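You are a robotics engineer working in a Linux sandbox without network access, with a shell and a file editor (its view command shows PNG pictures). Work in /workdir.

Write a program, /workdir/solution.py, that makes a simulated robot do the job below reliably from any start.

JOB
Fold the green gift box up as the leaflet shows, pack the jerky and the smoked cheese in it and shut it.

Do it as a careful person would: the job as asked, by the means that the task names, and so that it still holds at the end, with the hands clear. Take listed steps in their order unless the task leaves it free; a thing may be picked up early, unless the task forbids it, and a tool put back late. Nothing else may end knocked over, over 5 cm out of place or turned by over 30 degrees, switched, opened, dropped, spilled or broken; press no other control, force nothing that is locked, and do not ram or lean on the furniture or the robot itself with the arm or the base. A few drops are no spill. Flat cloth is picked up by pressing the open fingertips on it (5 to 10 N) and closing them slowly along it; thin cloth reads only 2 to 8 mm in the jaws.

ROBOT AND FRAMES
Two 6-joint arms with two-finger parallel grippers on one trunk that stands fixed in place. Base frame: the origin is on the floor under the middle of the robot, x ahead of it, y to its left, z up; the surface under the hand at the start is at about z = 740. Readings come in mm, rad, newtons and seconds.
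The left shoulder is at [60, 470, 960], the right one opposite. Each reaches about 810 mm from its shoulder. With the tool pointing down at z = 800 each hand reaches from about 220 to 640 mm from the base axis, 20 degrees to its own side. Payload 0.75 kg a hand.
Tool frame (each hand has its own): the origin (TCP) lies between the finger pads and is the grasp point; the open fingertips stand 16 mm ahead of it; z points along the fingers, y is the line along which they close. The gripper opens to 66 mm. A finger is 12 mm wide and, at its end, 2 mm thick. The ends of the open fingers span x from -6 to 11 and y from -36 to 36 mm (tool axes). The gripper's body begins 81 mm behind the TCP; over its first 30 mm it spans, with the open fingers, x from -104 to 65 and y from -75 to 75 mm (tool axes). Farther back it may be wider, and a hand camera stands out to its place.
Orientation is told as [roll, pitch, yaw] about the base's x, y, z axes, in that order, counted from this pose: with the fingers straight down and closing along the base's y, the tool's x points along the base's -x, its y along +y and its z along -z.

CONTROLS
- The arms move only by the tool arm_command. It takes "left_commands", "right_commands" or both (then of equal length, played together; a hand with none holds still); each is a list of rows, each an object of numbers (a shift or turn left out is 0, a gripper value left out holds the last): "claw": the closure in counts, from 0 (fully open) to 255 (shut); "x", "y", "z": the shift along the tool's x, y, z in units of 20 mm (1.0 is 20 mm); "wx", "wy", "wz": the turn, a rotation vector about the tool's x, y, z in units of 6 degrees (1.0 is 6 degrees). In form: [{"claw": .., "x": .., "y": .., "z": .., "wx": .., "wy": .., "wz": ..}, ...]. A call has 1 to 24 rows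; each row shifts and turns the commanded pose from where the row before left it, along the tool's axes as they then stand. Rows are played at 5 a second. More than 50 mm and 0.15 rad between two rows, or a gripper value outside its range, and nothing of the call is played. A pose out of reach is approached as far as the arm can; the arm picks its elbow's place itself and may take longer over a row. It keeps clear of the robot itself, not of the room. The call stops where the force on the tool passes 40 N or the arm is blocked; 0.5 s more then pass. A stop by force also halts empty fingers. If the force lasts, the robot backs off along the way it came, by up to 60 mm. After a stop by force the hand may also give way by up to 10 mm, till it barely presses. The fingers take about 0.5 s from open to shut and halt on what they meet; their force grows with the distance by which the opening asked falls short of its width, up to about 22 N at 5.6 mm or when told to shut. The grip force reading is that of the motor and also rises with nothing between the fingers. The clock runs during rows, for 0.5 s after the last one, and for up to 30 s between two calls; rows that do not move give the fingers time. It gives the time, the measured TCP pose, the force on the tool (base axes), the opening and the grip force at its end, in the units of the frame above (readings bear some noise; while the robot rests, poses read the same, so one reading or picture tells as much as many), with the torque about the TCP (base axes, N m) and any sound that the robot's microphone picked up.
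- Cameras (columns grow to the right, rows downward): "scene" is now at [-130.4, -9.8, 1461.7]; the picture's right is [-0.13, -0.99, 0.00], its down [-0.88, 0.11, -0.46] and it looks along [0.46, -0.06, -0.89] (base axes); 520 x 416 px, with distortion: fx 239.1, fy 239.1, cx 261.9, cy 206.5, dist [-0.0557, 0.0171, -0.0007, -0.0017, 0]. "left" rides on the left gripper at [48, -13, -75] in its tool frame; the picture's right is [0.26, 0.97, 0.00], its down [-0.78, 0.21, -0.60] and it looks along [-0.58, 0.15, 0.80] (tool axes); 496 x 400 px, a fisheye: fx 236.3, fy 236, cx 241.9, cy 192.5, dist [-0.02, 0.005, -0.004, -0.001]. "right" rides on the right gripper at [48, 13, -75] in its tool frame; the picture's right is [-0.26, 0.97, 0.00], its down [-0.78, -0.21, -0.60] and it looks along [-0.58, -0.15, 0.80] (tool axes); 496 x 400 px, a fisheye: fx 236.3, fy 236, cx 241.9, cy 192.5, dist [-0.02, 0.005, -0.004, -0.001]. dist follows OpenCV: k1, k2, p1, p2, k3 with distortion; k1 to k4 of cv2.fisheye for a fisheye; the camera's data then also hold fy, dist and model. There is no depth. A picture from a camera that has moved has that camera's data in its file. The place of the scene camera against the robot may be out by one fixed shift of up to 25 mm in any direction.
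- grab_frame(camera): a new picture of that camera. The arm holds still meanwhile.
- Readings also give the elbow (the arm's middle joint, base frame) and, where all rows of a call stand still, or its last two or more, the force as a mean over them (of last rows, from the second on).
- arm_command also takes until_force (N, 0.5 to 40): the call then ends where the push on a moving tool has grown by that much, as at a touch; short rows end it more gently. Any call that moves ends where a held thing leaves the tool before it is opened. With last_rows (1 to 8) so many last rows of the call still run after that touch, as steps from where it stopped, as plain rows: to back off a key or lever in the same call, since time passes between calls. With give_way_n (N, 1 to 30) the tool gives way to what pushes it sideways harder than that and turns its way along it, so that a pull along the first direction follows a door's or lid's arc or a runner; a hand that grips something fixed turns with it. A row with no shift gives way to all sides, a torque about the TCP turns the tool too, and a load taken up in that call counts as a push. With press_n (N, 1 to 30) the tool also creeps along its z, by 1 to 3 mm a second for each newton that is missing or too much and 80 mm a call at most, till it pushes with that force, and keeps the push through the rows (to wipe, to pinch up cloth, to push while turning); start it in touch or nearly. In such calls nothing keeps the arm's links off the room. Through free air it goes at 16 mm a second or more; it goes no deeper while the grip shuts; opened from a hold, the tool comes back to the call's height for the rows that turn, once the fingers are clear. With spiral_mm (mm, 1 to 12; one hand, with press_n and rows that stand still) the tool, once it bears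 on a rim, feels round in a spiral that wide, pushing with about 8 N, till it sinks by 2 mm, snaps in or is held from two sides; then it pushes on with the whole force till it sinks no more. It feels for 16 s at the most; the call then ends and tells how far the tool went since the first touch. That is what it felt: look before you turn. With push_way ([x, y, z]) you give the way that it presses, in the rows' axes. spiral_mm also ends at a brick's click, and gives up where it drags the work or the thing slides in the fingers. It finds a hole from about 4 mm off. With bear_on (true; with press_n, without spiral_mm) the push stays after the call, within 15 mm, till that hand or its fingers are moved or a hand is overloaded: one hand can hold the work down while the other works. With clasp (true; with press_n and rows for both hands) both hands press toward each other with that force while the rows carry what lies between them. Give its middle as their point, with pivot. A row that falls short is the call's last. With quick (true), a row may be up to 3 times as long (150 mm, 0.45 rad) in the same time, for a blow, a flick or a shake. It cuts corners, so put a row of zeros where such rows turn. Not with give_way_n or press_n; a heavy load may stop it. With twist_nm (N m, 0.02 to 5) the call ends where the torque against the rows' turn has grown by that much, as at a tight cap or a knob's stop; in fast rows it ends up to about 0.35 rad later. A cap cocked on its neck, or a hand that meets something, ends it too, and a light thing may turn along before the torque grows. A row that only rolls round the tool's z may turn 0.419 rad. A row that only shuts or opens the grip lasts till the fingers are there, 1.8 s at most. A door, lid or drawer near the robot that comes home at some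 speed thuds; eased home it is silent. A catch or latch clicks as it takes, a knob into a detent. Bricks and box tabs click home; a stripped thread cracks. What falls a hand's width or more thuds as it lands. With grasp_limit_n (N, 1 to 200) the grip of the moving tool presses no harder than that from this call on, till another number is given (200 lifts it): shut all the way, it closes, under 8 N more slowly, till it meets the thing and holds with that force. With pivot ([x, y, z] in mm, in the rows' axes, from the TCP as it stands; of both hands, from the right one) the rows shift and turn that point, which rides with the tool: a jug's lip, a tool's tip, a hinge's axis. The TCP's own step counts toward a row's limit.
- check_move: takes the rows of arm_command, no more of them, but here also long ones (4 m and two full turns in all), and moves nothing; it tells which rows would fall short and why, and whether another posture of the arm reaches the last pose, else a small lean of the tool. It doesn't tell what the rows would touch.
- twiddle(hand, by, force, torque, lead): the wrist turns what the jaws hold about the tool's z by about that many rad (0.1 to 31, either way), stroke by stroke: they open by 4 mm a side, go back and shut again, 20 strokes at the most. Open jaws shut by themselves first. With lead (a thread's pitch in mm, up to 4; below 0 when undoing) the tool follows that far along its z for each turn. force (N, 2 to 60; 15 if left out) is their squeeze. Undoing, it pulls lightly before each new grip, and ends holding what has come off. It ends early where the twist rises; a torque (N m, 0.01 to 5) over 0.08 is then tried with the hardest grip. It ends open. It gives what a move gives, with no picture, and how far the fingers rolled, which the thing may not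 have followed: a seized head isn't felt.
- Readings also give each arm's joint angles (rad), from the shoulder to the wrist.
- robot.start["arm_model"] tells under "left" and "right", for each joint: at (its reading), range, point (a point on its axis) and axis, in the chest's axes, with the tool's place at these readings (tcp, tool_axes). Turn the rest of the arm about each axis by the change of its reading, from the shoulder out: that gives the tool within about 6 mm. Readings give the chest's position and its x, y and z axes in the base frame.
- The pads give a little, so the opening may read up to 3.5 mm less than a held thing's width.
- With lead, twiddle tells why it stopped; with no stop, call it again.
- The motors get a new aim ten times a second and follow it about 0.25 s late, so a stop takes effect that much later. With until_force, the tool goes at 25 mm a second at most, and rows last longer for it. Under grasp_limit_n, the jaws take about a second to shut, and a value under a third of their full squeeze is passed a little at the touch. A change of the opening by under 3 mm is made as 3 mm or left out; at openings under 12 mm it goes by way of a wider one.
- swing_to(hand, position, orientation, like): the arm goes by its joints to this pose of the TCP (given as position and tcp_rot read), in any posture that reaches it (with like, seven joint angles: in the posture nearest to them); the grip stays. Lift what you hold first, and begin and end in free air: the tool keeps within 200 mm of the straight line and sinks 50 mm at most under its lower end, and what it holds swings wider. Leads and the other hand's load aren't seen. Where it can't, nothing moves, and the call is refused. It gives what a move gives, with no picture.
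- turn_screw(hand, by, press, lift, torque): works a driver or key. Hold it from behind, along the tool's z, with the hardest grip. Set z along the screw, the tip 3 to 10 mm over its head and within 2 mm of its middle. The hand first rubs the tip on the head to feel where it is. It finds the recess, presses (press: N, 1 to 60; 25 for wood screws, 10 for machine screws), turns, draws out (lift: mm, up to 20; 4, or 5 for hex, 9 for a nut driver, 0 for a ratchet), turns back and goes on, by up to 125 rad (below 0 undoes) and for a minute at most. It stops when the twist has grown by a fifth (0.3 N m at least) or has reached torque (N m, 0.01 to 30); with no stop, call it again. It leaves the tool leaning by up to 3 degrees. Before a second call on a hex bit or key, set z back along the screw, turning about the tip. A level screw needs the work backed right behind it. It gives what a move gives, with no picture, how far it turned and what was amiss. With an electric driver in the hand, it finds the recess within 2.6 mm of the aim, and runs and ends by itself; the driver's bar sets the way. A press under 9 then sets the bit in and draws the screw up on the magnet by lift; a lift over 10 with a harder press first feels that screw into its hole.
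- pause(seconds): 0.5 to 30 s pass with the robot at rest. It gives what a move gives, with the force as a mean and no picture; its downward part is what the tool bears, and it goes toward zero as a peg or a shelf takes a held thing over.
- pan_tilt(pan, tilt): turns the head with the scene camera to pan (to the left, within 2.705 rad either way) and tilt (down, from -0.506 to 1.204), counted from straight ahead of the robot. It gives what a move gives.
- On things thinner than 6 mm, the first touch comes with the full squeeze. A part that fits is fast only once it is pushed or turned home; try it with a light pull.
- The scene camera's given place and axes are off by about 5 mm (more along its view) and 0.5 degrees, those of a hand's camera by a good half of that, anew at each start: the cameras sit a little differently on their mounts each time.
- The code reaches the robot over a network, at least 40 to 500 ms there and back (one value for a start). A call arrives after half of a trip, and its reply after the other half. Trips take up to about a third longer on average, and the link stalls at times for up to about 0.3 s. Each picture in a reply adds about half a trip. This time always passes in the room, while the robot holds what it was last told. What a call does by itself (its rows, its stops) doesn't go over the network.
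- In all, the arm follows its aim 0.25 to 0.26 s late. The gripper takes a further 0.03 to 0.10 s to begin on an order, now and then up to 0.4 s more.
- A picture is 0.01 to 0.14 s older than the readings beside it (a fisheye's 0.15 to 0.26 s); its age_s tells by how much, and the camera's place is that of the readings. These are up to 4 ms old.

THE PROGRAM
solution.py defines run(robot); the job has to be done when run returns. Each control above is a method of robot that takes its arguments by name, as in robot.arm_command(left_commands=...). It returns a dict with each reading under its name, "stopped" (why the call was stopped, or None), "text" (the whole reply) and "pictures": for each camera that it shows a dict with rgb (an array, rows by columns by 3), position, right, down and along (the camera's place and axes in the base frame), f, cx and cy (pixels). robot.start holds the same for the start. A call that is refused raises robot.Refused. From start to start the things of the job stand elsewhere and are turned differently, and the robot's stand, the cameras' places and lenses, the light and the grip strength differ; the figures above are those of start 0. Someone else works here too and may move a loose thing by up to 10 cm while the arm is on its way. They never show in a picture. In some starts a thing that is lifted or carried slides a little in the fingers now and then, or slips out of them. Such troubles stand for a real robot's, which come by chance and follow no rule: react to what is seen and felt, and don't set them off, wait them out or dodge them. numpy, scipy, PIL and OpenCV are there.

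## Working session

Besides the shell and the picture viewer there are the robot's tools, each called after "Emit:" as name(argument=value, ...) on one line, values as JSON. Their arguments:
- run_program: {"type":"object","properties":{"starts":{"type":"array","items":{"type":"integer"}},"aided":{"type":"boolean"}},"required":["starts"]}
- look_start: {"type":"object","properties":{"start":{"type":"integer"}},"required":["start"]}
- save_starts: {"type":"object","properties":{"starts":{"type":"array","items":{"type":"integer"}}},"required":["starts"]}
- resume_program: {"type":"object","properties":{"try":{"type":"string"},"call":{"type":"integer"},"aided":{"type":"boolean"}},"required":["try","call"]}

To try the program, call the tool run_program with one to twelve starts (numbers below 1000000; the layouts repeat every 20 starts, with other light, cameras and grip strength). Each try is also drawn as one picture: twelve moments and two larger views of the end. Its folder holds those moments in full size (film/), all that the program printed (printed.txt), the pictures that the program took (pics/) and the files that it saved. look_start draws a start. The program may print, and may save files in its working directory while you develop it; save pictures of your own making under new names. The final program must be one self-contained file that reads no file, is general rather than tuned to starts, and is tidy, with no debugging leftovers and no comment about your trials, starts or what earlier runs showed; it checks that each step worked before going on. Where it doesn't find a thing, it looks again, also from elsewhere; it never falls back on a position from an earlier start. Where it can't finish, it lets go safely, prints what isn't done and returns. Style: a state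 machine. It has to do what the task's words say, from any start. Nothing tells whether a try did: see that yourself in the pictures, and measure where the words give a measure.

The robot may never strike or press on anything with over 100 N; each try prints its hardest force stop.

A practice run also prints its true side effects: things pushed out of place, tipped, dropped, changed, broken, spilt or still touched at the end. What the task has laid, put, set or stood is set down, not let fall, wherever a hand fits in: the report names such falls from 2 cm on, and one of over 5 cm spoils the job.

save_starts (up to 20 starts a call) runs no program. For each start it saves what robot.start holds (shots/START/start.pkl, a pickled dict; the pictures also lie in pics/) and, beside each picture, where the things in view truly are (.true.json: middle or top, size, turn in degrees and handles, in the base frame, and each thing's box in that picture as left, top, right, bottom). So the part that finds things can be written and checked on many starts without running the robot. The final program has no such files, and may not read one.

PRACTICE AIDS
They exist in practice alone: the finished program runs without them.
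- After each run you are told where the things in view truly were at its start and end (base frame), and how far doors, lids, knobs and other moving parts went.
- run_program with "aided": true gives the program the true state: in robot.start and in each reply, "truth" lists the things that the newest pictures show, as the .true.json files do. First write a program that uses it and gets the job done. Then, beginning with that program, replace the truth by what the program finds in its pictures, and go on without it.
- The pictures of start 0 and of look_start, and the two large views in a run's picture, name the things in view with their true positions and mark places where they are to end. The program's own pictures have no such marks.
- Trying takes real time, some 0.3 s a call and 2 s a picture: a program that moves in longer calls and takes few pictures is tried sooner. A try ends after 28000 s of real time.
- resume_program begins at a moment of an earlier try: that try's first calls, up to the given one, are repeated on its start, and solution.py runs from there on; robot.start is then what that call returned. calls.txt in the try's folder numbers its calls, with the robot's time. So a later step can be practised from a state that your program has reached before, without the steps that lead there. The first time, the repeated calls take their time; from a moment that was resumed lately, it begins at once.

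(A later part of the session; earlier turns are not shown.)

```bash
cd /workdir && cat > dev/lg.sh <<'E'
#!/bin/bash
# lg.sh run from to : log lines by call number
f=$(ls -d /workdir/runs/$1*|head -1)/log.txt
awk -v a=$2 -v b=$3 '{n=$1+0; if($1=="==="||$1=="!!!"){if(on)print}else{on=(n>=a&&n<=b); if(on)print}}' $f | sed -E 's/ pose\[[^]]*\]//; s/ [0-9.]+s err/ err/; s/ +/ /g; s/; the commanded.*//; s/-0([] ])/0\1/g; s/\(the readings.*//' | cut -c1-${4:-170}
E
chmod +x dev/lg.sh; grep -E "===|TROUBLE" runs/051_start0/log.txt | cut -c1-80 | tr '\n' ';'; echo; dev/lg.sh 051_start0 296 378
```

```text
=== find_blank () call 0 t=0;=== calibrate ('right',) call 5 t=7;=== calibrate ('left',) call 27 t=46;=== lay_out () call 56 t=105;=== make_room () call 92 t=161;=== loosen_inner_wall () call 97 t=168;=== raise_side (1,) call 117 t=203;=== raise_side (-1,) call 160 t=281;=== fold_ears (1,) call 216 t=376;=== fold_ears (-1,) call 259 t=469;=== crease_front () call 287 t=530;!!! TROUBLE the move was stopped: stopped in row 5 (right hand): the force on th;=== crease_front () call 322 t=589;=== roll_front () call 344 t=631;!!! TROUBLE the right hand cannot reach [406.  45. 760.];=== roll_front () call 360 t=662;=== latch_front () call 376 t=695;=== raise_back () call 394 t=725;!!! TROUBLE the back wall has not stayed up;=== raise_back () call 421 t=779;=== fold_wing (-1,) call 445 t=824;=== fold_wing (1,) call 470 t=878;=== fold_flap () call 496 t=937;=== pack ('smoked cheese',) call 524 t=986;=== pack ('jerky',) call 546 t=1025;=== shut_lid () call 568 t=1062;!!! TROUBLE the move was stopped: stopped in row 4 (left hand): the force on the;=== shut_lid () call 590 t=1107;!!! TROUBLE the move was stopped: stopped in row 4 (left hand): the arm was bloc;=== shut_lid () call 621 t=1159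;!!! TROUBLE the move was stopped: stopped in row 4 (left hand): the force on the;=== shut_lid () call 653 t=1215;!!! TROUBLE the front wall is not between the fingers;=== END 667 1236.7 F=90 T=78 I=101 B=10 Lid=40 Fl=65 Rs=89 Rw=84 RFe=90 RBe=86 L;
296 carry_by_side:1034 l[-88 31 27] e[-2 1 -1] F[-3 6 2] o2 box[-4 -3 2 0 0]
297 carry_by_side:1035 l[-89 30 27] e[-2 0 -1] F[-2 4 2] o50 box[-4 -3 2 0 0]
298 carry_by_side:1036 l[-87 30 81] e[-1 0 -2] F[1 0 -6] o50 box[-4 -3 2 0 0]
299 look:911 l[-58 79 134] e[-1 1 -3] F[3 -5 -3] o66 box[-4 -3 2 0 0]
300 look:911 l[-50 90 148] e[0 0 -2] F[-2 0 -6] o66 box[-4 -3 2 0 0]
302 LOOK left True n215 s0.98 err[3.8 2.5 0. ]
303 hold_floor:1206 l[11 23 88] e[-1 1 -2] F[1 0 2] o0 box[-4 -3 2 0 0]
304 hold_floor:1207 l[10 22 17] e[-2 0 0] F[-3 3 5] o0 box[-4 -3 2 0 0]
305 hold_floor:1207 l[11 20 4] e[-1 -2 1] F[-4 5 8] o0 box[-3 -3 1 0 0] RBe=83
306 hold_floor:1207 l[13 20 3] e[1 -2 0] F[-1 1 26] o0 box[-2 -4 1 0 0]
307 look:911 r[-39 -239 109] e[1 1 -1] F[7 6 -3] o66 box[-2 -4 1 0 0]
309 LOOK right True n287 s0.90 err[ 2.9 1.6 -0. ] F=-1~1/0 I=11~3/11
310 crease_front:1225 r[-1 -196 57] e[-1 -1 -2] F[-5 -4 4] o26 box[-3 -2 1 0 0]
311 crease_front:1226 r[1 -194 11] e[1 -1 1] F[-7 -9 11] o25 box[-3 -2 1 0 0]
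312 crease_front:1227 r[8 -171 11] e[8 -30 -43] F[5 7 -2] o25 box[-3 -2 1 0 0] stopped in row 5 (right hand): the force on the tool passed its limit at 40 N 
!!! TROUBLE the move was stopped: stopped in row 5 (right hand): the force on the tool passed its limit at 40 N 
313 let_go:889 l[13 15 11] e[2 -7 7] F[4 -3 0] o24 box[-2 1 1 0 0]
314 let_go:892 l[14 51 59] e[3 -3 5] F[6 -4 -6] o24 box[-1 2 2 0 0] RBe=78
315 let_go:893 box[-1 2 2 0 0]
316 rest:903 l[350 170 108] e[-1 0 -2] F[0 0 -6] o24 box[341 118 2 0 0]
317 rest:904 l[287 419 217] e[-3 -1 -3] F[1 -1 -4] o66 box[341 118 2 0 0]
318 let_go:889 r[10 -169 16] e[1 1 4] F[4 4 -6] o37 box[-1 2 2 0 0]
319 let_go:892 r[11 -213 62] e[4 0 8] F[5 5 -6] o37 box[-1 2 2 0 0]
320 let_go:893 box[-1 2 2 0 0]
321 rest:903 r[347 -101 107] e[-1 0 -3] F[-2 -1 -6] o37 box[341 118 2 0 0]
322 rest:904 r[310 -319 200] e[0 1 0] F[5 2 0] o66 box[341 118 2 0 0]
=== crease_front () call 322 t=589
323 look:911 l[-50 88 148] e[0 -2 -2] F[-5 5 1] o66 box[-1 2 2 0 0]
325 LOOK left True n212 s0.98 err[3.1 2.3 0.2] RBe=85~3/78
326 hold_floor:1206 l[11 22 89] e[-1 0 -1] F[1 0 3] o0 box[-3 -2 2 0 0]
327 hold_floor:1207 l[12 21 17] e[0 -1 0] F[-2 2 4] o0 box[-3 -2 2 0 0]
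328 hold_floor:1207 l[12 21 4] e[0 -1 1] F[-5 5 8] o0 box[-3 -3 1 0 0]
329 hold_floor:1207 l[13 20 3] e[1 -2 0] F[-3 2 24] o0 box[-2 -3 1 0 0]
330 look:911 r[-40 -239 108] e[0 1 -2] F[-5 -6 3] o66 box[-2 -3 1 0 0]
332 LOOK right True n280 s0.91 err[2.7 1.4 0.1] F=-1~1/0 I=12~3/12 RBe=85~3/78
333 crease_front:1225 r[0 -197 58] e[0 -1 -1] F[-6 -4 4] o26 box[-3 -1 1 0 0]
334 crease_front:1226 r[0 -194 11] e[0 -2 1] F[-7 -9 11] o26 box[-3 -1 1 0 0]
335 crease_front:1227 r[-1 -141 52] e[-1 -1 -2] F[0 -3 -8] o26 box[-3 -1 1 0 0] F=23 T=6 I=23
336 crease_front:1228 r[-1 -150 44] e[-1 0 -2] F[3 4 1] o2 box[-3 -1 1 0 0] T=3 I=18
337 crease_front:1231 r[-1 -158 16] e[-1 -1 -1] F[-3 -7 17] o3 box[-3 -1 1 0 0] F=0 I=35
338 crease_front:1232 r[0 -138 25] e[0 0 2] F[-5 -10 16] o2 box[-3 -1 1 0 0] I=94
340 crease_front:1234 r[0 -99 81] e[0 0 -3] F[-9 -23 -2] o2 box[-3 -1 1 0 0] F=70 T=0 I=27 RFe=88 Ls=85 LFe=87
342 crease_front:1236 r[0 -130 61] e[0 2 -1] F[10 17 -6] o2 box[-3 -1 1 0 0] F=37 I=50 RFe=85 LFe=83
343 crease_front:1237 r[0 -133 62] e[0 -1 0] F[8 14 -4] o27 box[-3 -1 1 0 0]
344 crease_front:1238 r[-1 -133 100] e[-1 -1 -2] F[0 -1 -5] o27 box[-3 -1 1 0 0]
=== roll_front () call 344 t=631
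345 look:911 r[-40 -240 109] e[0 0 -1] F[7 7 -2] o66 box[-3 -1 1 0 0]
347 LOOK right True n236 s0.86 err[ 0. 6.2 -0.3] F=35~1/36 I=33~2/50 RBe=84~3/78
348 roll_front:1258 r[64 -164 47] e[0 0 -2] F[-6 -5 5] o46 box[0 -6 1 0 0]
349 roll_front:1259 r[63 -70 50] e[-1 -2 -4] F[-7 -12 4] o43 box[0 -6 1 0 0] F=90 T=8 I=82 RFe=90 LFe=90
350 roll_front:1261 r[63 -75 28] e[-1 0 6] F[-7 -14 14] o25 box[0 -6 1 0 0] T=32 I=118
!!! TROUBLE the right hand cannot reach [406. 45. 760.]
351 let_go:889 l[16 11 10] e[2 -8 7] F[-2 -1 6] o23 box[1 -3 1 0 0] T=38 I=124
352 let_go:892 l[13 53 52] e[-1 1 -2] F[6 -4 -6] o24 box[1 -1 1 1 0] RBe=71
353 let_go:893 box[1 -1 1 1 0]
354 rest:903 l[350 180 108] e[0 1 -2] F[-1 1 -5] o24 box[343 122 1 1 0]
355 rest:904 l[288 419 218] e[-2 -1 -2] F[0 -1 -5] o66 box[343 122 1 1 0]
356 let_go:889 r[61 -73 19] e[-3 2 -3] F[6 10 1] o29 box[0 -5 2 0 0] T=32 I=119
357 let_go:892 r[56 -81 79] e[2 -2 -2] F[10 18 -3] o30 box[-2 -16 45 -1 10]
358 let_go:893 box[-5 -21 44 -1 10]
359 rest:903 r[394 36 108] e[-1 -1 -2] F[2 3 -6] o30 box[339 99 65 -1 15]
360 rest:904 r[312 -321 200] e[2 -1 0] F[5 3 1] o66 box[336 105 2 -3 0] T=20 I=74
=== roll_front () call 360 t=662
361 hold_floor:1206 l[9 22 90] e[-3 0 0] F[-7 5 3] o3 box[-6 -18 2 -3 0] F=52 RFe=86 LFe=85
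362 hold_floor:1207 l[10 20 17] e[-2 -2 0] F[-5 4 4] o0 box[-6 -18 2 -3 0]
363 hold_floor:1207 l[11 20 4] e[-1 -2 1] F[-5 3 6] o0 box[-6 -18 1 -3 0] RBe=67
364 hold_floor:1207 l[12 19 4] e[0 -3 1] F[-3 -1 22] o0 box[-5 -19 1 -3 0]
365 look:911 r[-40 -240 108] e[0 0 -2] F[-5 -6 3] o66 box[-5 -19 1 -3 0]
367 LOOK right True n197 s0.81 err[2.1 9.2 0.1] F=49~1/51 T=0~0/20 I=11~2/74 Rs=91~0/88 RBe=84~3/67
368 roll_front:1258 r[63 -163 48] e[-1 0 -2] F[-5 -4 5] o46 box[-2 -9 1 0 0]
369 roll_front:1259 r[62 -72 47] e[-2 -4 -7] F[-7 -13 5] o43 box[-2 -9 1 0 0] F=90 RFe=90 LFe=90
370 roll_front:1261 r[67 -80 21] e[3 -6 -2] F[-6 -17 11] o18 box[-2 -8 1 0 0] T=41 I=123
371 roll_front:1263 r[68 -84 19] e[4 -6 -1] F[-3 -8 9] o10 box[-1 -8 1 0 0] T=53
372 roll_front:1268 l[14 32 4] e[1 -1 1] F[-2 0 1] o0 box[-1 -7 1 1 0] T=58 Ls=88
373 roll_front:1268 l[11 33 20] e[-2 0 -3] F[5 -4 -6] o0 box[-1 -6 2 1 0]
374 roll_front:1269 l[-27 93 93] e[-1 0 0] F[5 -4 -5] o0 box[0 -6 2 1 0] I=120
375 carry_by_front:1043 r[68 -82 19] e[4 -4 -1] F[-5 -14 4] o8 box[0 -5 2 0 0]
376 carry_by_front:1045 r[65 -78 19] e[1 0 -1] F[6 9 -4] o8 box[-4 -2 2 0 0]
=== latch_front () call 376 t=695
377 latch_front:1280 r[63 -79 22] e[-1 -1 -4] F[-10 -12 2] o14 box[-3 -4 3 -1 1] T=51
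378 latch_front:1281 r[64 -78 22] e[0 0 -4] F[-4 -4 1] o9 box[-3 -1 3 -1 1] T=57
```

```bash
cd /workdir && dev/lg.sh 051_start0 379 394; for s in 1 8 11; do echo "--- $s"; f=runs/051_start$s/log.txt; a=$(grep -m1 "=== crease_front" $f | awk '{print $5}'); b=$(grep -m1 -B1 "TROUBLE" <(awk '/=== crease_front/,0' $f) | head -1 | awk '{print $1}'); dev/lg.sh 051_start$s $a $b | grep -vE "carry_by_side|look:|hold_floor|===" ; done
```

```text
379 look:911 l[-68 19 108] e[-1 0 -1] F[-4 9 1] o66 box[-2 -1 4 -1 1] T=60
380 look:911 l[-71 10 109] e[-1 0 -1] F[-4 10 0] o66 box[-2 -1 4 -1 1]
382 LOOK left True n125 s0.89 err[3. 0.9 0.7] Rs=91~0/88 RFe=84~1/90 RBe=84~3/69 LFe=84~3/90
383 latch_front:1284 l[-72 -77 69] e[0 -1 -1] F[0 -1 1] o10 box[-3 -1 4 -1 1]
384 latch_front:1285 l[-71 -75 62] e[1 1 2] F[-1 1 6] o0 box[-2 -2 3 -1 1]
385 latch_front:1288 l[-71 -75 60] e[1 0 1] F[1 -3 19] o0 r[66 -79 19] e[2 0 -3] F[0 0 13] o9 box[-1 -2 2 0 0]
386 latch_front:1288 l[-71 -75 59] e[1 0 2] F[2 -7 26] o0 r[66 -79 18] e[2 0 0] F[5 6 15] o9 box[-1 -2 1 0 0] T=64 I=116
387 latch_front:1288 l[-71 -75 59] e[1 1 3] F[3 -8 33] o0 r[66 -79 18] e[2 0 2] F[3 3 18] o9 box[-1 -1 1 0 0] T=68 I=112
388 latch_front:1288 l[-71 -74 59] e[1 1 3] F[-1 1 33] o0 r[66 -79 18] e[2 0 3] F[3 4 17] o9 box[-1 -1 1 0 0] T=72 I=108
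389 latch_front:1288 l[-70 -74 59] e[2 1 3] F[-6 14 34] o0 r[66 -78 18] e[2 0 5] F[2 1 19] o9 box[-1 -1 1 0 0]
390 latch_front:1292 r[57 -78 6] e[-7 0 -7] F[2 4 2] o24 box[-1 -1 1 0 0] T=89 I=92 heard: click, click
391 latch_front:1293 l[-70 -74 57] e[2 1 1] F[0 1 7] o0 box[-1 -1 1 0 0]
392 latch_front:1293 l[-70 -73 83] e[2 2 -3] F[0 -1 -5] o0 box[2 -2 2 0 0]
393 latch_front:1301 l[-51 115 155] e[1 0 -1] F[5 -9 -1] o0 box[2 -2 2 0 0]
394 latch_front:1302 r[65 -80 72] e[1 -2 -1] F[-1 -1 -5] o24 box[2 -2 2 0 0]
=== raise_back () call 394 t=725
--- 1
302 fold_ears:1199 r[24 -267 92] e[-1 1 -1] F[8 7 -3] o1 box[0 -7 2 -1 0]
305 LOOK left True n196 s0.91 err[0.7 7.5 0.4]
317 LOOK left True n205 s0.94 err[2.1 6.4 0.5]
324 LOOK right True n295 s0.93 err[2.2 6. 0.3] F=-0~1/0 T=0~0/4 I=11~2/8 RBe=85~3/80
325 crease_front:1225 r[-2 -197 57] e[-2 -1 -2] F[-6 -4 4] o51 box[-2 -6 1 0 0]
326 crease_front:1226 r[-1 -195 12] e[-1 -2 2] F[-8 -10 13] o27 box[-2 -6 1 0 0]
327 crease_front:1227 r[-3 -141 52] e[-3 0 -3] F[-1 -2 -8] o28 box[-2 -6 1 0 0] F=23 T=10 I=17
328 crease_front:1228 r[-3 -148 44] e[-3 2 -1] F[4 5 0] o2 box[-2 -6 1 0 0] F=27 T=7 I=12
329 crease_front:1231 r[-3 -157 15] e[-3 0 -2] F[-5 -4 14] o3 box[-2 -6 1 0 0] F=0 T=9 I=29
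330 crease_front:1232 r[-2 -140 22] e[-2 -2 -1] F[-8 -13 14] o2 box[-2 -6 1 0 0] I=90
332 crease_front:1234 r[-3 -99 79] e[-3 0 -6] F[-11 -22 -4] o2 box[-2 -6 1 0 0] F=72 T=3 I=22 RFe=88 Ls=84 LFe=87
334 crease_front:1236 r[-3 -131 59] e[-3 1 -3] F[9 16 -4] o2 box[-2 -6 1 0 0] F=38 I=45 RFe=84 LFe=83
335 crease_front:1237 r[-1 -133 60] e[-1 -1 -2] F[6 9 -5] o27 box[-2 -6 1 0 0]
336 crease_front:1238 r[-1 -133 100] e[-1 -1 -2] F[-1 -1 -5] o27 box[-2 -6 1 0 0]
339 LOOK right True n210 s0.89 err[-0.7 10.7 -0.3] F=36~1/38 T=0~0/5 I=42~2/45 Rs=91~0/87 RBe=85~3/80
340 roll_front:1258 r[64 -164 48] e[0 -1 -1] F[-7 -5 5] o47 box[1 -11 1 0 0]
341 roll_front:1259 r[62 -71 50] e[-2 -2 -4] F[-9 -11 4] o44 box[1 -11 1 0 0] F=90 T=13 I=79 RFe=90 LFe=91
342 roll_front:1261 r[66 -75 34] e[2 0 11] F[-13 -19 18] o26 box[2 -10 1 0 0] T=29 I=115
343 roll_front:1263 r[66 -79 31] e[2 -1 11] F[-2 -5 17] o17 box[2 -10 1 0 0] T=38 I=122
!!! TROUBLE the front wall reads 17 mm between the fingers
--- 8
307 fold_ears:1199 r[25 -267 91] e[0 1 -2] F[8 6 -4] o0 box[-5 -7 2 -1 0]
310 LOOK left True n200 s0.92 err[5.7 8.4 0.2] Rs=91~0/88 LFe=85~3/81
322 LOOK left True n212 s0.96 err[7. 8.4 0.6] Rs=91~0/88 LFe=85~3/81
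329 LOOK right True n285 s0.94 err[7. 7.8 0.5] F=-0~1/0 I=10~3/9 RBe=85~3/81 LFe=85~3/81
330 crease_front:1225 r[-1 -196 61] e[-1 0 2] F[-6 -3 4] o26 box[-7 -8 1 -1 0]
331 crease_front:1226 r[2 -193 12] e[2 -1 2] F[-5 -6 8] o26 box[-7 -8 1 -1 0]
332 crease_front:1227 r[-2 -141 52] e[-2 0 -3] F[1 -2 -10] o26 box[-7 -8 1 -1 0] F=26 T=10 I=18
333 crease_front:1228 r[-2 -150 44] e[-2 0 -2] F[1 2 2] o2 box[-7 -8 1 -1 0] T=6 I=12
334 crease_front:1231 r[-2 -158 15] e[-2 0 -2] F[-5 -5 17] o2 box[-7 -8 1 -1 0] F=0 T=10 I=32
335 crease_front:1232 r[0 -142 21] e[0 -4 -2] F[-8 -14 15] o2 box[-7 -8 1 -1 0] I=91
337 crease_front:1234 r[-1 -98 78] e[-1 1 -6] F[-10 -20 -4] o2 box[-6 -8 1 -1 0] F=76 T=2 I=19 RFe=88 Ls=84 LFe=87
339 crease_front:1236 r[0 -130 61] e[0 2 -1] F[9 14 -5] o2 box[-6 -8 1 -1 0] F=42 I=42 RFe=84 LFe=81
340 crease_front:1237 r[0 -130 61] e[0 2 -1] F[3 4 0] o27 box[-6 -8 1 -1 0]
341 crease_front:1238 r[-1 -132 101] e[-1 0 -1] F[1 0 -4] o27 box[-6 -8 1 -1 0]
344 LOOK right True n179 s0.85 err[ 3. 11.3 -0.2] F=38~1/39 T=0~0/4 I=41~1/42 RBe=85~3/81 Ls=88~0/84 LFe=85~3/81
345 roll_front:1258 r[64 -162 49] e[0 1 0] F[-5 -2 5] o46 box[-3 -11 1 0 0]
346 roll_front:1259 r[65 -72 50] e[1 -4 -4] F[-8 -14 6] o43 box[-3 -11 1 0 0] F=90 T=13 I=80 RFe=90 LFe=91
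347 roll_front:1261 r[70 -73 39] e[6 1 17] F[-11 -18 21] o29 box[-2 -10 1 1 0] T=24 I=110
348 roll_front:1263 r[70 -78 38] e[6 1 18] F[-10 -16 19] o20 box[-2 -10 1 1 0] T=31 I=118
!!! TROUBLE the front wall reads 20 mm between the fingers
--- 11
288 fold_ears:1199 r[27 -266 91] e[2 2 -2] F[9 8 -3] o0 box[-8 3 2 -1 0]
291 LOOK left True n198 s0.90 err[ 8.3 -0.8 0.8] Rs=92~0/88 RFe=81~2/85
303 LOOK left True n191 s0.85 err[ 6.2 -0.9 0.8] Rs=91~0/88 RFe=81~2/85
310 LOOK right True n278 s0.89 err[ 5.9 -0.7 0.1] F=-1~1/0 I=12~3/10 RFe=81~2/85 RBe=85~3/81
311 crease_front:1225 r[0 -194 58] e[0 1 -2] F[-6 -5 5] o48 box[-6 1 1 0 0]
312 crease_front:1226 r[3 -192 12] e[3 1 2] F[-9 -10 10] o27 box[-6 1 1 0 0]
313 crease_front:1227 r[-1 -140 51] e[-1 1 -4] F[0 -2 -9] o27 box[-6 1 1 0 0] F=23 T=9 I=19
314 crease_front:1228 r[-1 -148 44] e[-1 2 -2] F[0 3 1] o2 box[-5 1 1 0 0] F=26 T=6 I=15
315 crease_front:1231 r[-1 -156 16] e[-1 1 -1] F[-9 -7 16] o2 box[-5 1 1 0 0] F=0 I=33
316 crease_front:1232 r[1 -138 23] e[1 0 0] F[-7 -12 16] o2 box[-5 1 1 0 0] I=92
318 crease_front:1234 r[1 -98 79] e[1 1 -5] F[-10 -23 -4] o2 box[-5 1 1 0 0] F=72 T=2 I=23 RFe=88 LFe=88
320 crease_front:1236 r[1 -130 59] e[1 2 -3] F[10 15 -5] o2 box[-5 1 1 0 0] F=36 I=48 RFe=85 LFe=84
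321 crease_front:1237 r[1 -131 59] e[1 1 -3] F[8 13 -4] o27 box[-5 1 1 0 0]
322 crease_front:1238 r[1 -132 98] e[1 0 -4] F[-1 0 -6] o27 box[-5 1 1 0 0]
325 LOOK right True n252 s0.91 err[3.9 3.9 0.2] F=35~1/36 I=26~2/48 Rs=91~0/88 RFe=81~2/85 RBe=85~3/81 Ls=92~0/87
326 roll_front:1258 r[65 -162 47] e[1 1 -2] F[-5 -2 4] o46 box[-4 -4 1 0 0]
327 roll_front:1259 r[65 -70 50] e[1 -1 -4] F[-9 -13 5] o43 box[-4 -4 1 0 0] F=90 T=11 I=80 RFe=90 LFe=90
328 roll_front:1261 r[69 -79 22] e[5 -4 0] F[-3 -3 1] o17 box[-4 -4 1 0 0] T=42 I=123 stopped in row 10 (right hand): the held thing left the tool
329 roll_front:1261 l[14 20 4] e[1 2 1] F[-3 2 20] o0 r[69 -78 22] e[5 -4 0] F[11 14 2] o18 box[-4 -4 1 0 0]
330 roll_front:1263 r[69 -83 22] e[5 -5 2] F[3 1 1] o8 box[-4 -4 1 0 0] T=57
331 roll_front:1268 l[15 18 6] e[3 -1 3] F[0 1 -2] o0 box[-7 1 2 1 0]
332 roll_front:1268 l[16 16 29] e[4 -2 6] F[7 -4 -6] o0 box[-7 1 2 1 0]
333 roll_front:1269 l[-24 76 98] e[4 -2 5] F[5 -4 -4] o0 box[-7 1 2 1 1]
334 carry_by_front:1043 r[68 -75 29] e[4 3 9] F[-9 -15 0] o8 box[-6 4 9 1 1] I=120
335 carry_by_front:1045 r[69 -75 31] e[5 4 11] F[10 14 -6] o8 box[-4 5 12 0 1]
336 latch_front:1280 r[68 -74 37] e[4 4 11] F[-15 -16 1] o12 box[-5 2 11 0 4] T=53
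337 latch_front:1281 r[69 -74 38] e[5 4 12] F[-2 -2 0] o9 box[-4 5 17 0 0] T=58
341 LOOK left True n127 s0.75 err[-2.7 10.9 -0.5] RFe=81~2/90 RBe=85~3/81 Ls=91~0/88 LFe=84~1/90
342 latch_front:1284 l[-68 -77 77] e[4 -2 7] F[-7 13 0] o34 box[3 -11 16 1 1]
343 latch_front:1285 l[-67 -77 67] e[5 -1 7] F[0 0 3] o0 box[3 -11 15 1 1]
344 latch_front:1288 l[-70 -69 50] e[2 7 -9] F[-4 8 5] o0 r[69 -79 23] e[5 -1 1] F[3 0 3] o9 box[-5 -2 2 2 0]
345 latch_front:1288 l[-72 -64 38] e[0 12 -19] F[1 -2 3] o0 r[69 -79 23] e[5 -1 4] F[-6 -11 7] o9 box[-5 -1 2 2 0]
346 latch_front:1288 l[-73 -61 31] e[-1 15 -25] F[2 -2 4] o0 r[69 -79 22] e[5 0 6] F[-12 -15 8] o9 box[-4 0 1 2 0]
347 latch_front:1288 l[-71 -56 26] e[1 19 -30] F[-1 4 5] o0 r[69 -79 22] e[5 -1 6] F[-9 -14 8] o9 box[-4 0 1 2 0]
348 latch_front:1288 l[-69 -54 23] e[3 21 -33] F[-2 7 5] o0 r[69 -78 22] e[4 -1 6] F[-9 -13 8] o9 box[-4 0 1 2 0]
349 latch_front:1292 r[65 -75 20] e[0 2 4] F[-11 -13 0] o23 box[-7 -3 2 1 0] T=49 I=111
350 latch_front:1293 l[-67 -67 45] e[5 9 -11] F[3 -5 -4] o0 box[-8 -4 2 2 0]
351 latch_front:1293 l[-65 -75 93] e[7 0 7] F[2 -3 -3] o0 box[-8 -4 2 2 0]
!!! TROUBLE the tabs did not click
```

```bash
cd /workdir && dev/lg.sh 051_start0 395 582 | grep -vE "let_go|rest:|look:9|clamp_front|pick:|put:|===" | sed -E 's/ (RFe|LFe|LBe|RBe|Rs|Ls)=[0-9]+~[0-9]+\/[0-9]+\??//g' | cut -c1-150
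```

```text
398 LOOK left True n215 s0.97 err[3.7 1.2 0.2] B=0~0/0
403 raise_back:1342 l[0 374 124] e[0 -1 -1] F[3 1 3] o66 box[-4 -1 2 0 0]
404 raise_back:1344 r[8 -83 17] e[-2 0 -1] F[5 9 -1] o8 box[-5 -6 21 1 14]
405 raise_back:1345 l[-2 284 82] e[-2 -1 -3] F[1 1 3] o66 box[-5 -6 21 1 14]
406 raise_back:1346 r[9 -81 16] e[-1 -2 0] F[-6 -11 21] o8 box[-3 -4 2 0 0] Lid=7
407 raise_back:1347 l[-2 20 203] e[-2 2 -3] F[-6 9 -2] o66 box[-3 -4 2 0 0] Lid=38
409 raise_back:1350 l[0 226 142] e[0 1 -2] F[0 -1 4] o66 box[-3 -4 2 0 0]
410 raise_back:1351 l[-1 275 192] e[-1 0 -2] F[0 -1 -5] o66 box[-3 -4 2 0 0]
413 LOOK left True n145 s0.68 err[ 6. -7.4 0.7] I=90~1/93 B=28~1/0 Lid=2~2/38?
!!! TROUBLE the back wall has not stayed up
424 LOOK left True n150 s0.66 err[ 5.3 -8.9 0.4] T=90~1/86 I=90~1/94? B=25~1/0 Lid=4~2/37
429 carry_by_front:1043 r[10 -79 17] e[0 -1 -1] F[-1 -2 4] o8 box[-5 -3 1 0 0]
430 carry_by_front:1045 r[10 -80 17] e[0 -2 -1] F[-6 -12 3] o8 box[-6 -4 2 0 0]
433 LOOK left True n149 s0.69 err[ 5.4 -7.7 0.3] T=90~1/85 I=90~1/95 B=23~1/0 Lid=5~2/37?
435 raise_back:1342 l[0 375 126] e[0 0 1] F[1 1 3] o66 box[-9 -1 2 0 0]
436 raise_back:1344 r[7 -79 17] e[-3 -1 -1] F[4 8 -1] o8 box[-9 -3 2 1 0]
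437 raise_back:1345 l[0 284 84] e[0 -1 -1] F[2 1 4] o66 box[-9 -3 2 1 0]
438 raise_back:1346 r[7 -81 16] e[-3 -2 0] F[-5 -8 22] o8 box[-9 -5 1 1 0]
439 raise_back:1347 l[-3 18 204] e[-3 0 -1] F[-7 10 -4] o66 box[-9 -4 2 1 0]
441 raise_back:1350 l[2 226 144] e[2 1 -1] F[2 -1 3] o66 box[-9 -4 2 1 0]
442 raise_back:1351 l[-1 275 192] e[-1 0 -1] F[-1 -1 -6] o66 box[-9 -4 2 1 0]
445 LOOK left True n135 s0.59 err[ 6. -7.2 0.6] T=90~1/85 I=90~1/95 B=29~1/0 Lid=1~2/38?
448 LOOK left True n136 s0.63 err[ 5.9 -9.7 0.1] T=90~1/85 I=90~1/95 B=26~1/0 Lid=3~2/38?
450 carry_by_front:1043 r[7 -79 17] e[-3 0 -1] F[3 6 -5] o8 box[-9 -3 2 0 0]
451 carry_by_front:1045 r[9 -79 16] e[-1 -1 -2] F[-7 -10 3] o8 box[-7 -2 2 0 0]
454 LOOK left True n146 s0.62 err[ 5.6 -7.9 0.6] T=90~1/85 I=90~1/95 B=25~1/0 Lid=5~2/38?
456 fold_wing:1375 l[-117 313 128] e[0 0 0] F[2 0 4] o40 box[-9 -2 2 0 0]
457 fold_wing:1376 l[-118 227 78] e[-1 2 -1] F[-4 1 6] o40 box[-9 -2 2 0 0]
458 fold_wing:1378 l[-118 227 77] e[-1 1 -2] F[-2 3 4] o3 box[-9 -2 2 0 0]
459 fold_wing:1379 l[-94 209 105] e[-2 0 -3] F[6 0 -8] o2 box[-8 -4 3 -1 1] Lid=34 Fl=-3 Lw=72
460 fold_wing:1382 l[-96 212 106] e[-4 -1 -2] F[-3 1 -5] o14 box[-6 -4 2 -1 0] Lid=40 Lw=56
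461 fold_wing:1383 l[-93 212 107] e[-1 -1 -1] F[2 0 0] o2 box[-7 -5 2 -1 0] Lw=72
462 fold_wing:1384 l[-53 227 89] e[-1 5 -3] F[-9 6 2] o3 box[-4 -6 2 -2 0] Lid=36 Fl=-25 Lw=150
464 fold_wing:1386 l[-81 212 107] e[1 1 -2] F[7 -3 1] o2 box[-5 -7 2 -1 1] Fl=-8 Lw=91
465 fold_wing:1387 l[-82 212 107] e[0 0 -2] F[5 -3 -4] o24 box[-5 -7 2 -1 0] Lw=87
466 fold_wing:1388 l[-82 278 176] e[0 0 -2] F[0 -1 -5] o24 box[-5 -7 2 -1 0]
470 LOOK left True n160 s0.67 err[ 5. -4.8 -0.3] T=90~1/85 I=90~1/95 B=25~1/0 Lid=5~1/35? Fl=-32~4/-8 Lw=89~4/87
473 LOOK left True n197 s0.78 err[ 6.2 -8.4 -0.5] T=90~1/85 I=90~1/95 B=20~1/0 Lid=5~1/35? Fl=-33~3/-8
475 carry_by_front:1043 r[9 -80 16] e[-1 -1 -2] F[6 10 -5] o8 box[-5 -3 2 0 0]
476 carry_by_front:1045 r[10 -80 17] e[0 -2 -1] F[-6 -12 3] o8 box[-5 -4 2 0 0]
479 LOOK left True n172 s0.71 err[ 5.3 -9.4 -0.8] T=90~1/85 I=90~1/96 B=19~1/0 Lid=5~1/35? Fl=-34~2/-8
481 fold_wing:1375 l[32 297 160] e[0 2 -2] F[-7 1 1] o40 box[-8 -3 2 0 0]
482 fold_wing:1375 l[117 326 102] e[0 1 0] F[2 0 3] o40 box[-8 -3 2 0 0]
483 fold_wing:1376 l[114 234 61] e[-2 1 -1] F[-5 1 6] o40 box[-8 -3 2 0 0]
484 fold_wing:1378 l[116 234 60] e[-1 1 -2] F[-7 1 4] o3 box[-8 -3 2 0 0] Lid=29
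485 fold_wing:1379 l[91 221 90] e[-1 2 -3] F[-8 -2 2] o2 box[-8 -4 3 0 1] Lid=25 Rw=70
486 fold_wing:1382 l[93 224 91] e[2 1 -1] F[1 1 -6] o14 box[-9 -4 2 0 0] Lid=32 Rw=53
487 fold_wing:1383 l[92 223 92] e[0 0 -1] F[2 -1 0] o2 box[-7 -4 2 -1 0] Rw=70
488 fold_wing:1384 l[54 237 72] e[3 6 -4] F[2 0 5] o2 box[-7 -5 2 -1 0] Lid=26 Fl=-36 Rw=151
490 fold_wing:1386 l[80 226 91] e[-1 4 -3] F[-9 3 1] o2 box[-7 -6 2 -1 0] Fl=-18 Rw=89
491 fold_wing:1387 l[82 226 91] e[0 3 -3] F[-7 2 2] o24 box[-7 -6 2 -1 0]
492 fold_wing:1388 l[82 297 154] e[1 1 -2] F[0 -1 -5] o24 box[-7 -6 2 -1 0]
496 LOOK left True n212 s0.84 err[ 4.9 -3.3 -0. ] T=90~1/85 I=90~1/96 B=17~1/0 Lid=4~1/28? Rw=97~1/88?
499 LOOK left True n235 s0.85 err[ 5.2 -3.3 0.1] T=90~1/85 I=90~1/96 B=17~1/0 Lid=4~1/28? Rw=97~1/88?
501 carry_by_front:1043 r[9 -79 16] e[-1 -1 -2] F[3 8 -4] o8 box[-7 -3 2 0 0]
502 carry_by_front:1045 r[9 -79 17] e[-1 -1 -1] F[-6 -9 3] o8 box[-6 -3 2 0 0]
505 LOOK left True n217 s0.86 err[ 4.8 -3.7 -0.6] T=90~1/85 I=90~1/96 B=17~1/0 Lid=4~1/28? Rw=97~1/88?
507 fold_flap:1405 l[-2 354 91] e[1 1 -1] F[2 1 3] o50 box[-7 -1 2 0 0] Lid=29
508 fold_flap:1405 l[1 360 83] e[1 1 -1] F[2 1 3] o50 box[-7 -2 2 0 0]
509 fold_flap:1406 l[2 289 72] e[2 0 -1] F[3 1 3] o50 box[-7 -2 2 0 0]
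510 fold_flap:1407 l[1 289 72] e[1 0 -2] F[2 1 0] o2 box[-7 -2 2 0 0]
511 fold_flap:1409 l[-1 258 82] e[-1 -6 -3] F[-4 2 2] o2 box[-8 -2 2 1 1] Lid=25 Fl=107
512 fold_flap:1409 l[-2 257 81] e[-2 -6 -3] F[-5 2 1] o2 box[-8 -2 3 1 1] Fl=115
514 fold_flap:1412 l[-1 275 83] e[-1 -1 -2] F[7 -6 -5] o2 box[-9 -2 3 0 1] Lid=22 Fl=65
515 fold_flap:1414 l[0 278 84] e[0 2 -2] F[5 -4 -3] o24 box[-9 -2 2 0 0] Lid=27
516 fold_flap:1415 l[-1 278 132] e[-1 1 -3] F[0 0 -4] o24 box[-9 -2 2 0 0]
519 LOOK left True n240 s0.83 err[ 6.2 -7.9 0.2] T=90~1/85 I=90~1/96 B=18~1/-2 Lid=4~1/27? Fl=67~1/65 Rw=97~1/88?
520 carry_by_front:1043 r[10 -70 16] e[-2 -2 0] F[2 4 -4] o8 box[-6 6 2 0 0]
521 carry_by_front:1045 r[12 -67 16] e[-1 1 0] F[7 12 -3] o8 box[-4 10 2 0 0]
522 release_front:1318 r[13 -67 16] e[0 1 0] F[4 8 -4] o24 box[-4 10 2 0 0] T=83
523 release_front:1319 r[13 -68 94] e[0 0 -2] F[0 -1 -5] o24 box[-4 10 2 0 0]
527 LOOK right True n189 s0.86 err[3.2 2.5 0. ] T=90~1/83 I=90~1/96 B=17~1/0 Lid=4~1/27? Rw=97~1/88?
527 PACK right smoked cheese 0.00 [326.2 -56.5 96. ] err[-139.8 171.5] -65
527 PACK right jerky 0.00 [272.2 -54.5 165. ] err[-108.8 260.5] -9
529 PACK scene smoked cheese 0.63 [ 478. -230. 162.] err[12. -2.] 1
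530 close_look:1471 r[415 -265 74] e[-2 0 -1] F[-8 -5 2] o66 box[337 5 2 0 0]
532 PACK right smoked cheese 0.74 [ 474. -230. 162.] err[ 8. -2.] 1
537 pack:1579 r[132 -177 36] e[-2 -2 -3] F[-11 -8 1] o44 box[-3 -2 2 0 0]
538 pack:1580 r[133 -175 76] e[-1 0 -3] F[0 -1 -6] o44 box[-3 -2 2 0 0]
539 pack:1581 r[28 5 74] e[-3 -1 -4] F[-11 -17 -1] o44 box[-3 -2 2 0 0]
546 LOOK right True n209 s0.91 err[ 2.9 2. -0.1] T=90~1/83 I=90~1/96 B=18~1/0 Lid=4~1/29 Rw=96~1/88?
546 PACK right smoked cheese 0.81 [371.9 15. 90. ] err[4.9 8. ] 0
546 PACK right jerky 0.03 [371.9 11. 90. ] err[ -9.1 326. ] -84
549 LOOK right True n207 s0.90 err[ 2.6 2.3 -0. ] T=90~1/83 I=90~1/96 B=18~1/0 Lid=4~1/29 Rw=96~1/88?
549 PACK right smoked cheese 0.81 [371.6 15.3 90. ] err[4.6 8.3] 0
549 PACK right jerky 0.03 [371.6 9.3 90. ] err[ -9.4 324.3] -84
551 PACK scene jerky 0.75 [ 388. -318. 174.] err[ 7. -3.] 0
552 close_look:1471 r[325 -348 74] e[0 -1 -1] F[1 0 3] o66 box[337 5 1 0 0]
554 PACK right jerky 0.82 [ 388. -316. 174.] err[ 7. -1.] 0
559 pack:1579 r[46 -175 37] e[-3 0 -2] F[-7 -7 1] o50 box[-3 -2 1 0 0]
560 pack:1580 r[47 -174 75] e[-2 1 -4] F[-1 0 -6] o50 box[-3 -2 1 0 0]
561 pack:1581 r[-32 5 75] e[-2 -1 -4] F[-7 -15 0] o50 box[-3 -2 1 0 0]
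568 LOOK right True n214 s0.94 err[ 2.9 2.4 -0. ] T=90~1/83 I=90~1/96 B=18~1/0 Lid=5~1/29 Rw=95~1/88?
568 PACK right smoked cheese 0.79 [373.9 15.4 90. ] err[5.9 8.4] 0
568 PACK right jerky 0.82 [307.9 13.4 90. ] err[1.9 7.4] 0
571 LOOK left True n169 s0.75 err[ 5.3 -10.3 -0.1] T=90~1/83 I=90~1/96 B=20~1/0 Lid=5~1/29 Rw=95~1/88
576 shut_lid:1605 l[0 339 119] e[0 2 -3] F[1 0 3] o66 box[-5 -1 1 -1 0]
577 shut_lid:1606 l[1 230 51] e[1 1 -1] F[-4 1 4] o66 box[-3 -4 1 -2 0] Lid=46
578 shut_lid:1607 l[14 113 96] e[14 12 0] F[-6 17 6] o65 box[-3 -5 6 -1 3] B=25 Lid=85 RBe=109 LBe=108
579 shut_lid:1609 r[10 -85 40] e[0 -10 -11] F[2 -6 0] o26 box[-6 -15 3 0 1]
580 shut_lid:1611 l[37 107 86] e[37 29 3] F[-5 32 16] o63 box[5 -16 1 -5 0] B=29 Lid=82 Rw=86
581 shut_lid:1612 l[47 109 82] e[47 37 7] F[4 -1 0] o65 box[8 -17 1 -6 0] stopped in row 4 (left hand): the force on the tool passed its limit at 40 N
!!! TROUBLE the move was stopped: stopped in row 4 (left hand): the force on the tool passed its limit at 40 N 
```

```bash
cd /workdir && grep -n "def back" -A32 dev/lib3.py | cut -c1-220; ls runs/045*; grep -iE "back|B=" runs/045*/printed.txt | cut -c1-200 | head -30
```

```text
9:    def back(s,u=10):
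10-        L,R=s.L,s.R; W=s.wall
11-        O=lambda el: frame(-dirv(el),-np.cross(U,dirv(el)))
12-        s.go(L,[(s.here(L)[0]+[0,20,40],s.here(L)[1]),([-40,80,140],s.here(L)[1])],wait=0)
13-        s.travel(L,[0,375,125],O(25),0,wait=0)
14-        s.go(R,[W(64,20,24,0,-8),W(u,18,24)]); s.go(R,[W(u,18,0)],wait=3,grasp_limit_n=200); s.show('clamp',R)
15-        s.go(R,[W(u,18,0,5,tilt=15)],astep=.06,wait=2); s.show('tilt',R); s.look('left')
16-        s.go(L,[([0,345,100],O(25)),([0,285,85],O(25))]); s.show('mouth',L)
17-        s.go(R,[W(u,18,0,5),W(u,16,0,14)],astep=.06); s.show('untilt',R)
18-        def P(B,Ld,el,along=285):
19-            return (s.lid(B,Ld,along)+(33-1.5)*np.cross(U,dirv(el)),O(el))
20-        for K in ([(12,6,35),(25,14,50),(40,18,62)],[(58,18,70),(72,18,76)],[(86,18,80)]):
21-            s.go(L,[P(*k) for k in K],step=25); s.show('raise',L,R)
22-        s.call('pause',seconds=2); s.look('left')
23-        s.go(L,[P(65,10,68),P(45,4,55),P(36,0,42)],step=25); s.show('lower',L)
24-        p,Q=s.here(L); s.go(L,[(p+70*dirv(45),Q)]); s.show('off',L)
25-    def wing(s,su,top=130,r=35):
26-        L=s.L; B,Ld=s.ang('B'),s.ang('Lid'); e=dirv(B+Ld); n=np.cross(U,e); w=su*U
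27-        H=s.lid(B,Ld,245)+81.6*w; d=lambda a: np.cos(rad(a))*w+np.sin(rad(a))*n
28-        P=lambda a,out=0: (H+r*d(a)+out*e,frame(-e,np.cross(-e,d(a))))
29-        s.travel(L,*P(0,100),claw(40)); s.go(L,[P(0)]); s.show('wing',L)
30-        s.go(L,[(*P(0),None,255)],wait=3,grasp_limit_n=200); s.show('pinch',L)
31-        s.go(L,[P(a) for a in np.linspace(0,top,int(top/8)+2)[1:]],astep=.142,wait=3); s.show('turn',L,s.R)
32-        s.go(L,[P(a) for a in np.linspace(top,72,8)[1:]],astep=.142,wait=0)
33-        s.go(L,[(*P(72),None,claw(24)),P(72),P(72,55)]); s.show('open',L)
34-    def squeeze(s,su,a0=70,top=155,r=32,hold=3):
35-        psi=27 if su>0 else 7; L=s.L; B,Ld=s.ang('B'),s.ang('Lid'); e=dirv(B+Ld); n=np.cross(U,e); w=su*U
36-        H=s.lid(B,Ld,235)+81.6*w
37-        def P(a,g=None,out=0):
38-            h=rad(180-a)/2; c=np.sin(h)*w+np.cos(h)*n; i=np.sin(h)*n-np.cos(h)*w
39-            z=np.sin(rad(psi))*i-np.cos(rad(psi))*e; O=frame(z,c)
40-            if O[:,0]@i*su<0: O=frame(z,-c)
41-            if g is None: g=2*r*np.sin(h)+3*np.cos(h)
calls.txt
film
film.png
flog.txt
pics
printed.txt
solution.py
state_197.pkl
state_203.pkl
state_216.pkl
state_223.pkl
state_235.pkl
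187 tilt     r tip[  8.1 -85.6  16.8] e[-1.9 -2.5 -1.9] F[6 9 0] o8 box[-2 -8 21] y0 t14 B=-2
189 mouth    l tip[ -2.3 281.2  84. ] e[-2.3 -3.8 -1. ] F[3 0 3] o66 box[-2 -9 21] y0 t14 B=-2?
190 untilt   r tip[  9.7 -81.8  16.7] e[-0.3 -3.5  0.7] F[-4 -8 21] o8 box[ 0 -6  2] y0 t0 B=-2? Lid=7
191 raise    l tip[ -0.8 172.9 177.2] e[-0.8 -1.3 -0.6] F[-1  1 -7] o66 r tip[  9.9 -81.7  16.7] e[-0.1 -3.4  0.7] F[-2 -7 21] o8 box[ 0 -6  2] y0 t1 B=-2? Lid=14 Fl=2
192 raise    l tip[ -2.5  66.9 207.3] e[-2.5 -0.6 -2.6] F[-6  9 -2] o66 r tip[  9.9 -81.4  16.5] e[-0.1 -3.1  0.5] F[-2 -4 22] o8 box[ 0 -6  2] y0 t0 B=-2? Lid=12
193 raise    l tip[ -1.9  16.6 202.6] e[-1.9 -1.4 -3.1] F[-7 10 -3] o66 r tip[  9.9 -81.4  16.5] e[-0.1 -3.1  0.5] F[-1 -4 21] o8 box[ 0 -6  2] y0 t0 B=90 Lid=11
196 lower    l tip[ -1.2 224.6 143.6] e[-1.2 -0.5 -0.8] F[ 1 -1  3] o66 box[ 0 -5  1] y0 t0 B=90?
197 off      l tip[ -0.9 274.4 192.3] e[-0.9 -0.2 -1.6] F[ 0  0 -6] o66 box[ 0 -5  1] y0 t0 B=38
MARK back 197
199 wing     l tip[-119.5  210.8  101.8] e[-2.9  0.1  0.2] F[-4  4  4] o40 box[0 0 1] y0 t0 B=38?
200 pinch    l tip[-118.2  210.5  101.6] e[-1.6 -0.3 -0. ] F[-3  4  6] o2 box[0 0 1] y0 t0 B=38?
201 turn     l tip[-59.  194.5 122.3] e[ 0.1  0.2 -0.5] F[-7  4  4] o2 r tip[ 10.2 -76.2  16.3] e[ 0.2 -2.9  0.3] F[-4 -8 20] o8 box[0 0 1] y0 t0 B=36 Lw=126 Fl=-17
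203 open     l tip[-93.4 232.1 160.2] e[-1.  -1.7 -1.4] F[ 0  0 -5] o24 box[0 0 1] y0 t0 B=36? Lw=66 Fl=-5
208 around   l tip[-77.8 197.2  98.1] e[-3.1 -2.4 -0.9] F[-2  2 -6] o66 box[0 0 1] y0 t0 B=40 Lw=66 Fl=-4
209 squeeze  l tip[-71.7 195.5  99.4] e[-4.3 -3.  -1.3] F[-4  2 -6] o43 r tip[ 10.5 -75.1  16.4] e[ 0.5 -1.8  0.4] F[-2 -7 19] o8 box[2 1 1] y-1 t0 B=40 Lw=88 Fl=-4
210 squeeze  l tip[-66.8 196.8  98.1] e[-5.1 -2.5 -1.5] F[-6  3 -5] o33 r tip[ 10.7 -74.4  16.2] e[ 0.7 -1.1  0.2] F[-3 -5 18] o8 box[3 1 1] y-2 t0 B=39 Lw=104 Fl=-5
212 squeeze  l tip[-59.1 200.6  95.9] e[-2.8 -1.6  0.3] F[-4  1  0] o17 r tip[ 12.3 -74.1  16.1] e[ 2.3 -0.8  0.1] F[4 4 9] o9 box[6 2 2] y-3 t0 B=40 Lid=-3 Lw=127
214 held     l tip[-57.7 200.3  96.3] e[-1.5 -1.8  0.8] F[-4  1  0] o17 box[6 2 2] y-3 t0 B=40 Lid=-4 Lw=127
215 off      l tip[-85.4 207.8  90.6] e[ 2.3 -1.3  4.8] F[ 3 -2  4] o66 box[7 3 1] y-4 t0 B=40? Lw=74 Fl=-2
219 wing     l tip[118.7 207.7 109.9] e[ 2.1 -0.   4.6] F[1 0 3] o40 box[0 0 1] y-3 t0 B=38? Lw=74? Fl=-2
220 pinch    l tip[118.5 207.8 109.2] e[1.9 0.  3.9] F[2 0 3] o2 box[0 0 2] y-3 t0 B=38? Lid=-2 Lw=74? Fl=-2
221 turn     l tip[ 60.7 190.6 129.8] e[ 1.6 -0.3  3.7] F[ 7 -2 -3] o3 r tip[ 10.7 -75.6  16.1] e[2.4 0.3 0.1] F[1 0 8] o9 box[0 0 1] y-4 t0 B=38? Lw=74 Rw=120 Fl=-9
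223 open     l tip[ 95.7 232.3 169.1] e[3.3 2.8 3.3] F[ 1  0 -6] o24 box[0 0 1] y-4 t0 B=38? Lw=74? Rw=63 Fl=-5
228 around   l tip[ 76.4 195.4 105.4] e[2.1 0.6 3.2] F[ 9  0 -7] o66 box[-1  0  1] y-3 t0 B=40 Lw=74? Rw=63 Fl=-5
229 squeeze  l tip[ 70.4 194.  107.1] e[3.5 0.3 3.5] F[ 0  0 -5] o44 r tip[ 10.3 -75.3  16.1] e[2.  0.6 0.1] F[1 0 9] o8 box[-3  0  2] y-2 t0 B=49 Lw=74? Rw=65 Fl=-5
230 squeeze  l tip[ 64.  194.4 105.9] e[ 2.8 -0.1  3.3] F[-1  0 -4] o33 r tip[ 10.3 -75.3  16.1] e[2.  0.6 0.1] F[1 2 8] o8 box[-3  0  1] y-2 t0 B=51 Lw=74? Rw=63 Fl=-5
231 squeeze  l tip[ 58.5 197.8 100.8] e[2.8 0.1 2.3] F[-1  1 -5] o17 r tip[ 10.4 -75.3  16.1] e[2.1 0.6 0.1] F[2 0 8] o8 box[-3  0  1] y-2 t0 B=49 Lw=74? Rw=63 Fl=-5
233 held     l tip[ 59.3 197.4 101.4] e[ 3.5 -0.2  2.9] F[ 0  0 -5] o17 box[-3  0  2] y-2 t0 B=49 Lw=74? Rw=63 Fl=-5
234 off      l tip[ 92.1 204.6  93.2] e[ 4.7 -0.2  4. ] F[-10   1   3] o66 box[-3  0  1] y-2 t0 B=49? Lw=74? Rw=63 Fl=-5
```

```bash
cd /workdir && grep -ohE " T=[0-9]+| I=[0-9]+" runs/04[4-8]*/printed.txt | tr -d '\n'; echo; cat dev/clear.py | head -40; grep -n "def ear" -A16 dev/lib2.py | tail -18 | cut -c1-200
```

```text
 T=7 I=84 T=30 I=120 T=40 I=124 T=60 I=120 T=56 I=121 T=60 I=120 T=60 I=120 T=61 I=119 T=61 I=118 T=62 I=117 T=70 I=111 T=81 I=99 T=89 I=92 T=88 I=91 T=84 I=95 T=84 I=95 T=84 I=95 T=84 I=95 T=84 I=95 T=84 I=95 T=84 I=95 T=84 I=95 T=84 I=95 T=84 I=95 T=84 I=95 T=84 I=95 T=84 I=95 T=84 I=95 T=84 I=95
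import numpy as np
def hand_pts(op):
    P=[(x,y,z) for x in np.linspace(-104,65,8) for y in np.linspace(-75,75,7) for z in (-97,-127,-160) if not(x<-60 and abs(y)>51)]
    for s in(1,-1):
        for z,t,x0,x1 in((0,2,-5,6),(-20,11,-7,12),(-45,23,-10,25),(-71,35,-15,45),(-97,35,-15,50)):
            P+=[(x,s*(op/2+y),z) for x in(x0,x1) for y in(0,t)]
    return np.array(P,float)
def dist(Q,p,R,op):
    q=(Q-p)@R
    def box(lo,hi): return np.linalg.norm(np.maximum(np.maximum(np.array(lo)-q,q-np.array(hi)),0),axis=1).min()
    return min(box([-60,-75,-170],[65,75,-97]),box([-104,-51,-170],[65,51,-97]),box([-15,-op/2-35,-97],[48,op/2+35,-60]),box([-9,-op/2-20,-60],[25,op/2+20,-25]),box([-6,-op/2-6,-25],[10,op/2+6,0]))
def clear(A,B):
    PA=hand_pts(A[2])@A[1].T+A[0]; PB=hand_pts(B[2])@B[1].T+B[0]
    return min(dist(PA,*B),dist(PB,*A)),PA,PB
--
220:    def ear(s,a,su,sv,hold=3,a0=-20,top=152):
221-        H=np.array([su*86.5,sv*78.3,32])
222-        def P(al,dz=0):
223-            e=np.cos(rad(al))*sv*V-np.sin(rad(al))*su*U; x=su*e
224-            return (H+34*e+dz*Z,frame(-Z,np.cross(-Z,x)))
225-        s.travel(a,*P(a0,45),60); s.go(a,[P(a0)]); s.show('ear',a)
226-        a.claw=255; s.play({a:s.path(a,[P(a0)])*4},grasp_limit_n=15); s.show('pinch',a)
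227-        s.go(a,[P(x) for x in np.linspace(a0,top,int((top-a0)/8)+2)[1:]],astep=.142); s.call('pause',seconds=hold); s.show('turn',a)
228-        s.go(a,[P(x) for x in np.linspace(top,90,9)[1:]],astep=.142,wait=0); a.claw=100; s.play({a:[a.goal()]*2}); s.go(a,[P(90,45)]); s.show('off',a)
229-    def C(s,u,v,z,ln,g,f=0*Z,pitch=0):
230-        O=lean(-90,ln,V); O=rot(O[:,1],-pitch)@O; return (np.array([u,v,z])+g/2*O[:,1],O,f,255*(1-g/66))
231-    def curl(s,a,u,r=40):
232-        C=lambda v,z,ln,g,f=0,pt=0: s.C(u,v,z,ln,g,f*V,pt)
233-        P=[C(-165,30,30,66),C(-155,5,44,66),C(-132,8,44,66,1),C(-112,28,45,66,2),C(-96,42,46,66,2),C(-87.5,46,46,66,3)]
234-        s.go(a,P,step=10); s.show('raise',a); P=[]
235-        for F,T,I,ln,pt in [(85,3,80,44,0),(85,5,100,36,0),(85,10,120,28,4),(86,30,125,20,8),(87,50,118,10,10),(88,55,118,2,10)]:
236-            y=lean(-90,ln,V)[:,1]; A=s.chain(F,T,I,r); n=-np.sin(rad(F))*V-np.cos(rad(F))*Z
```

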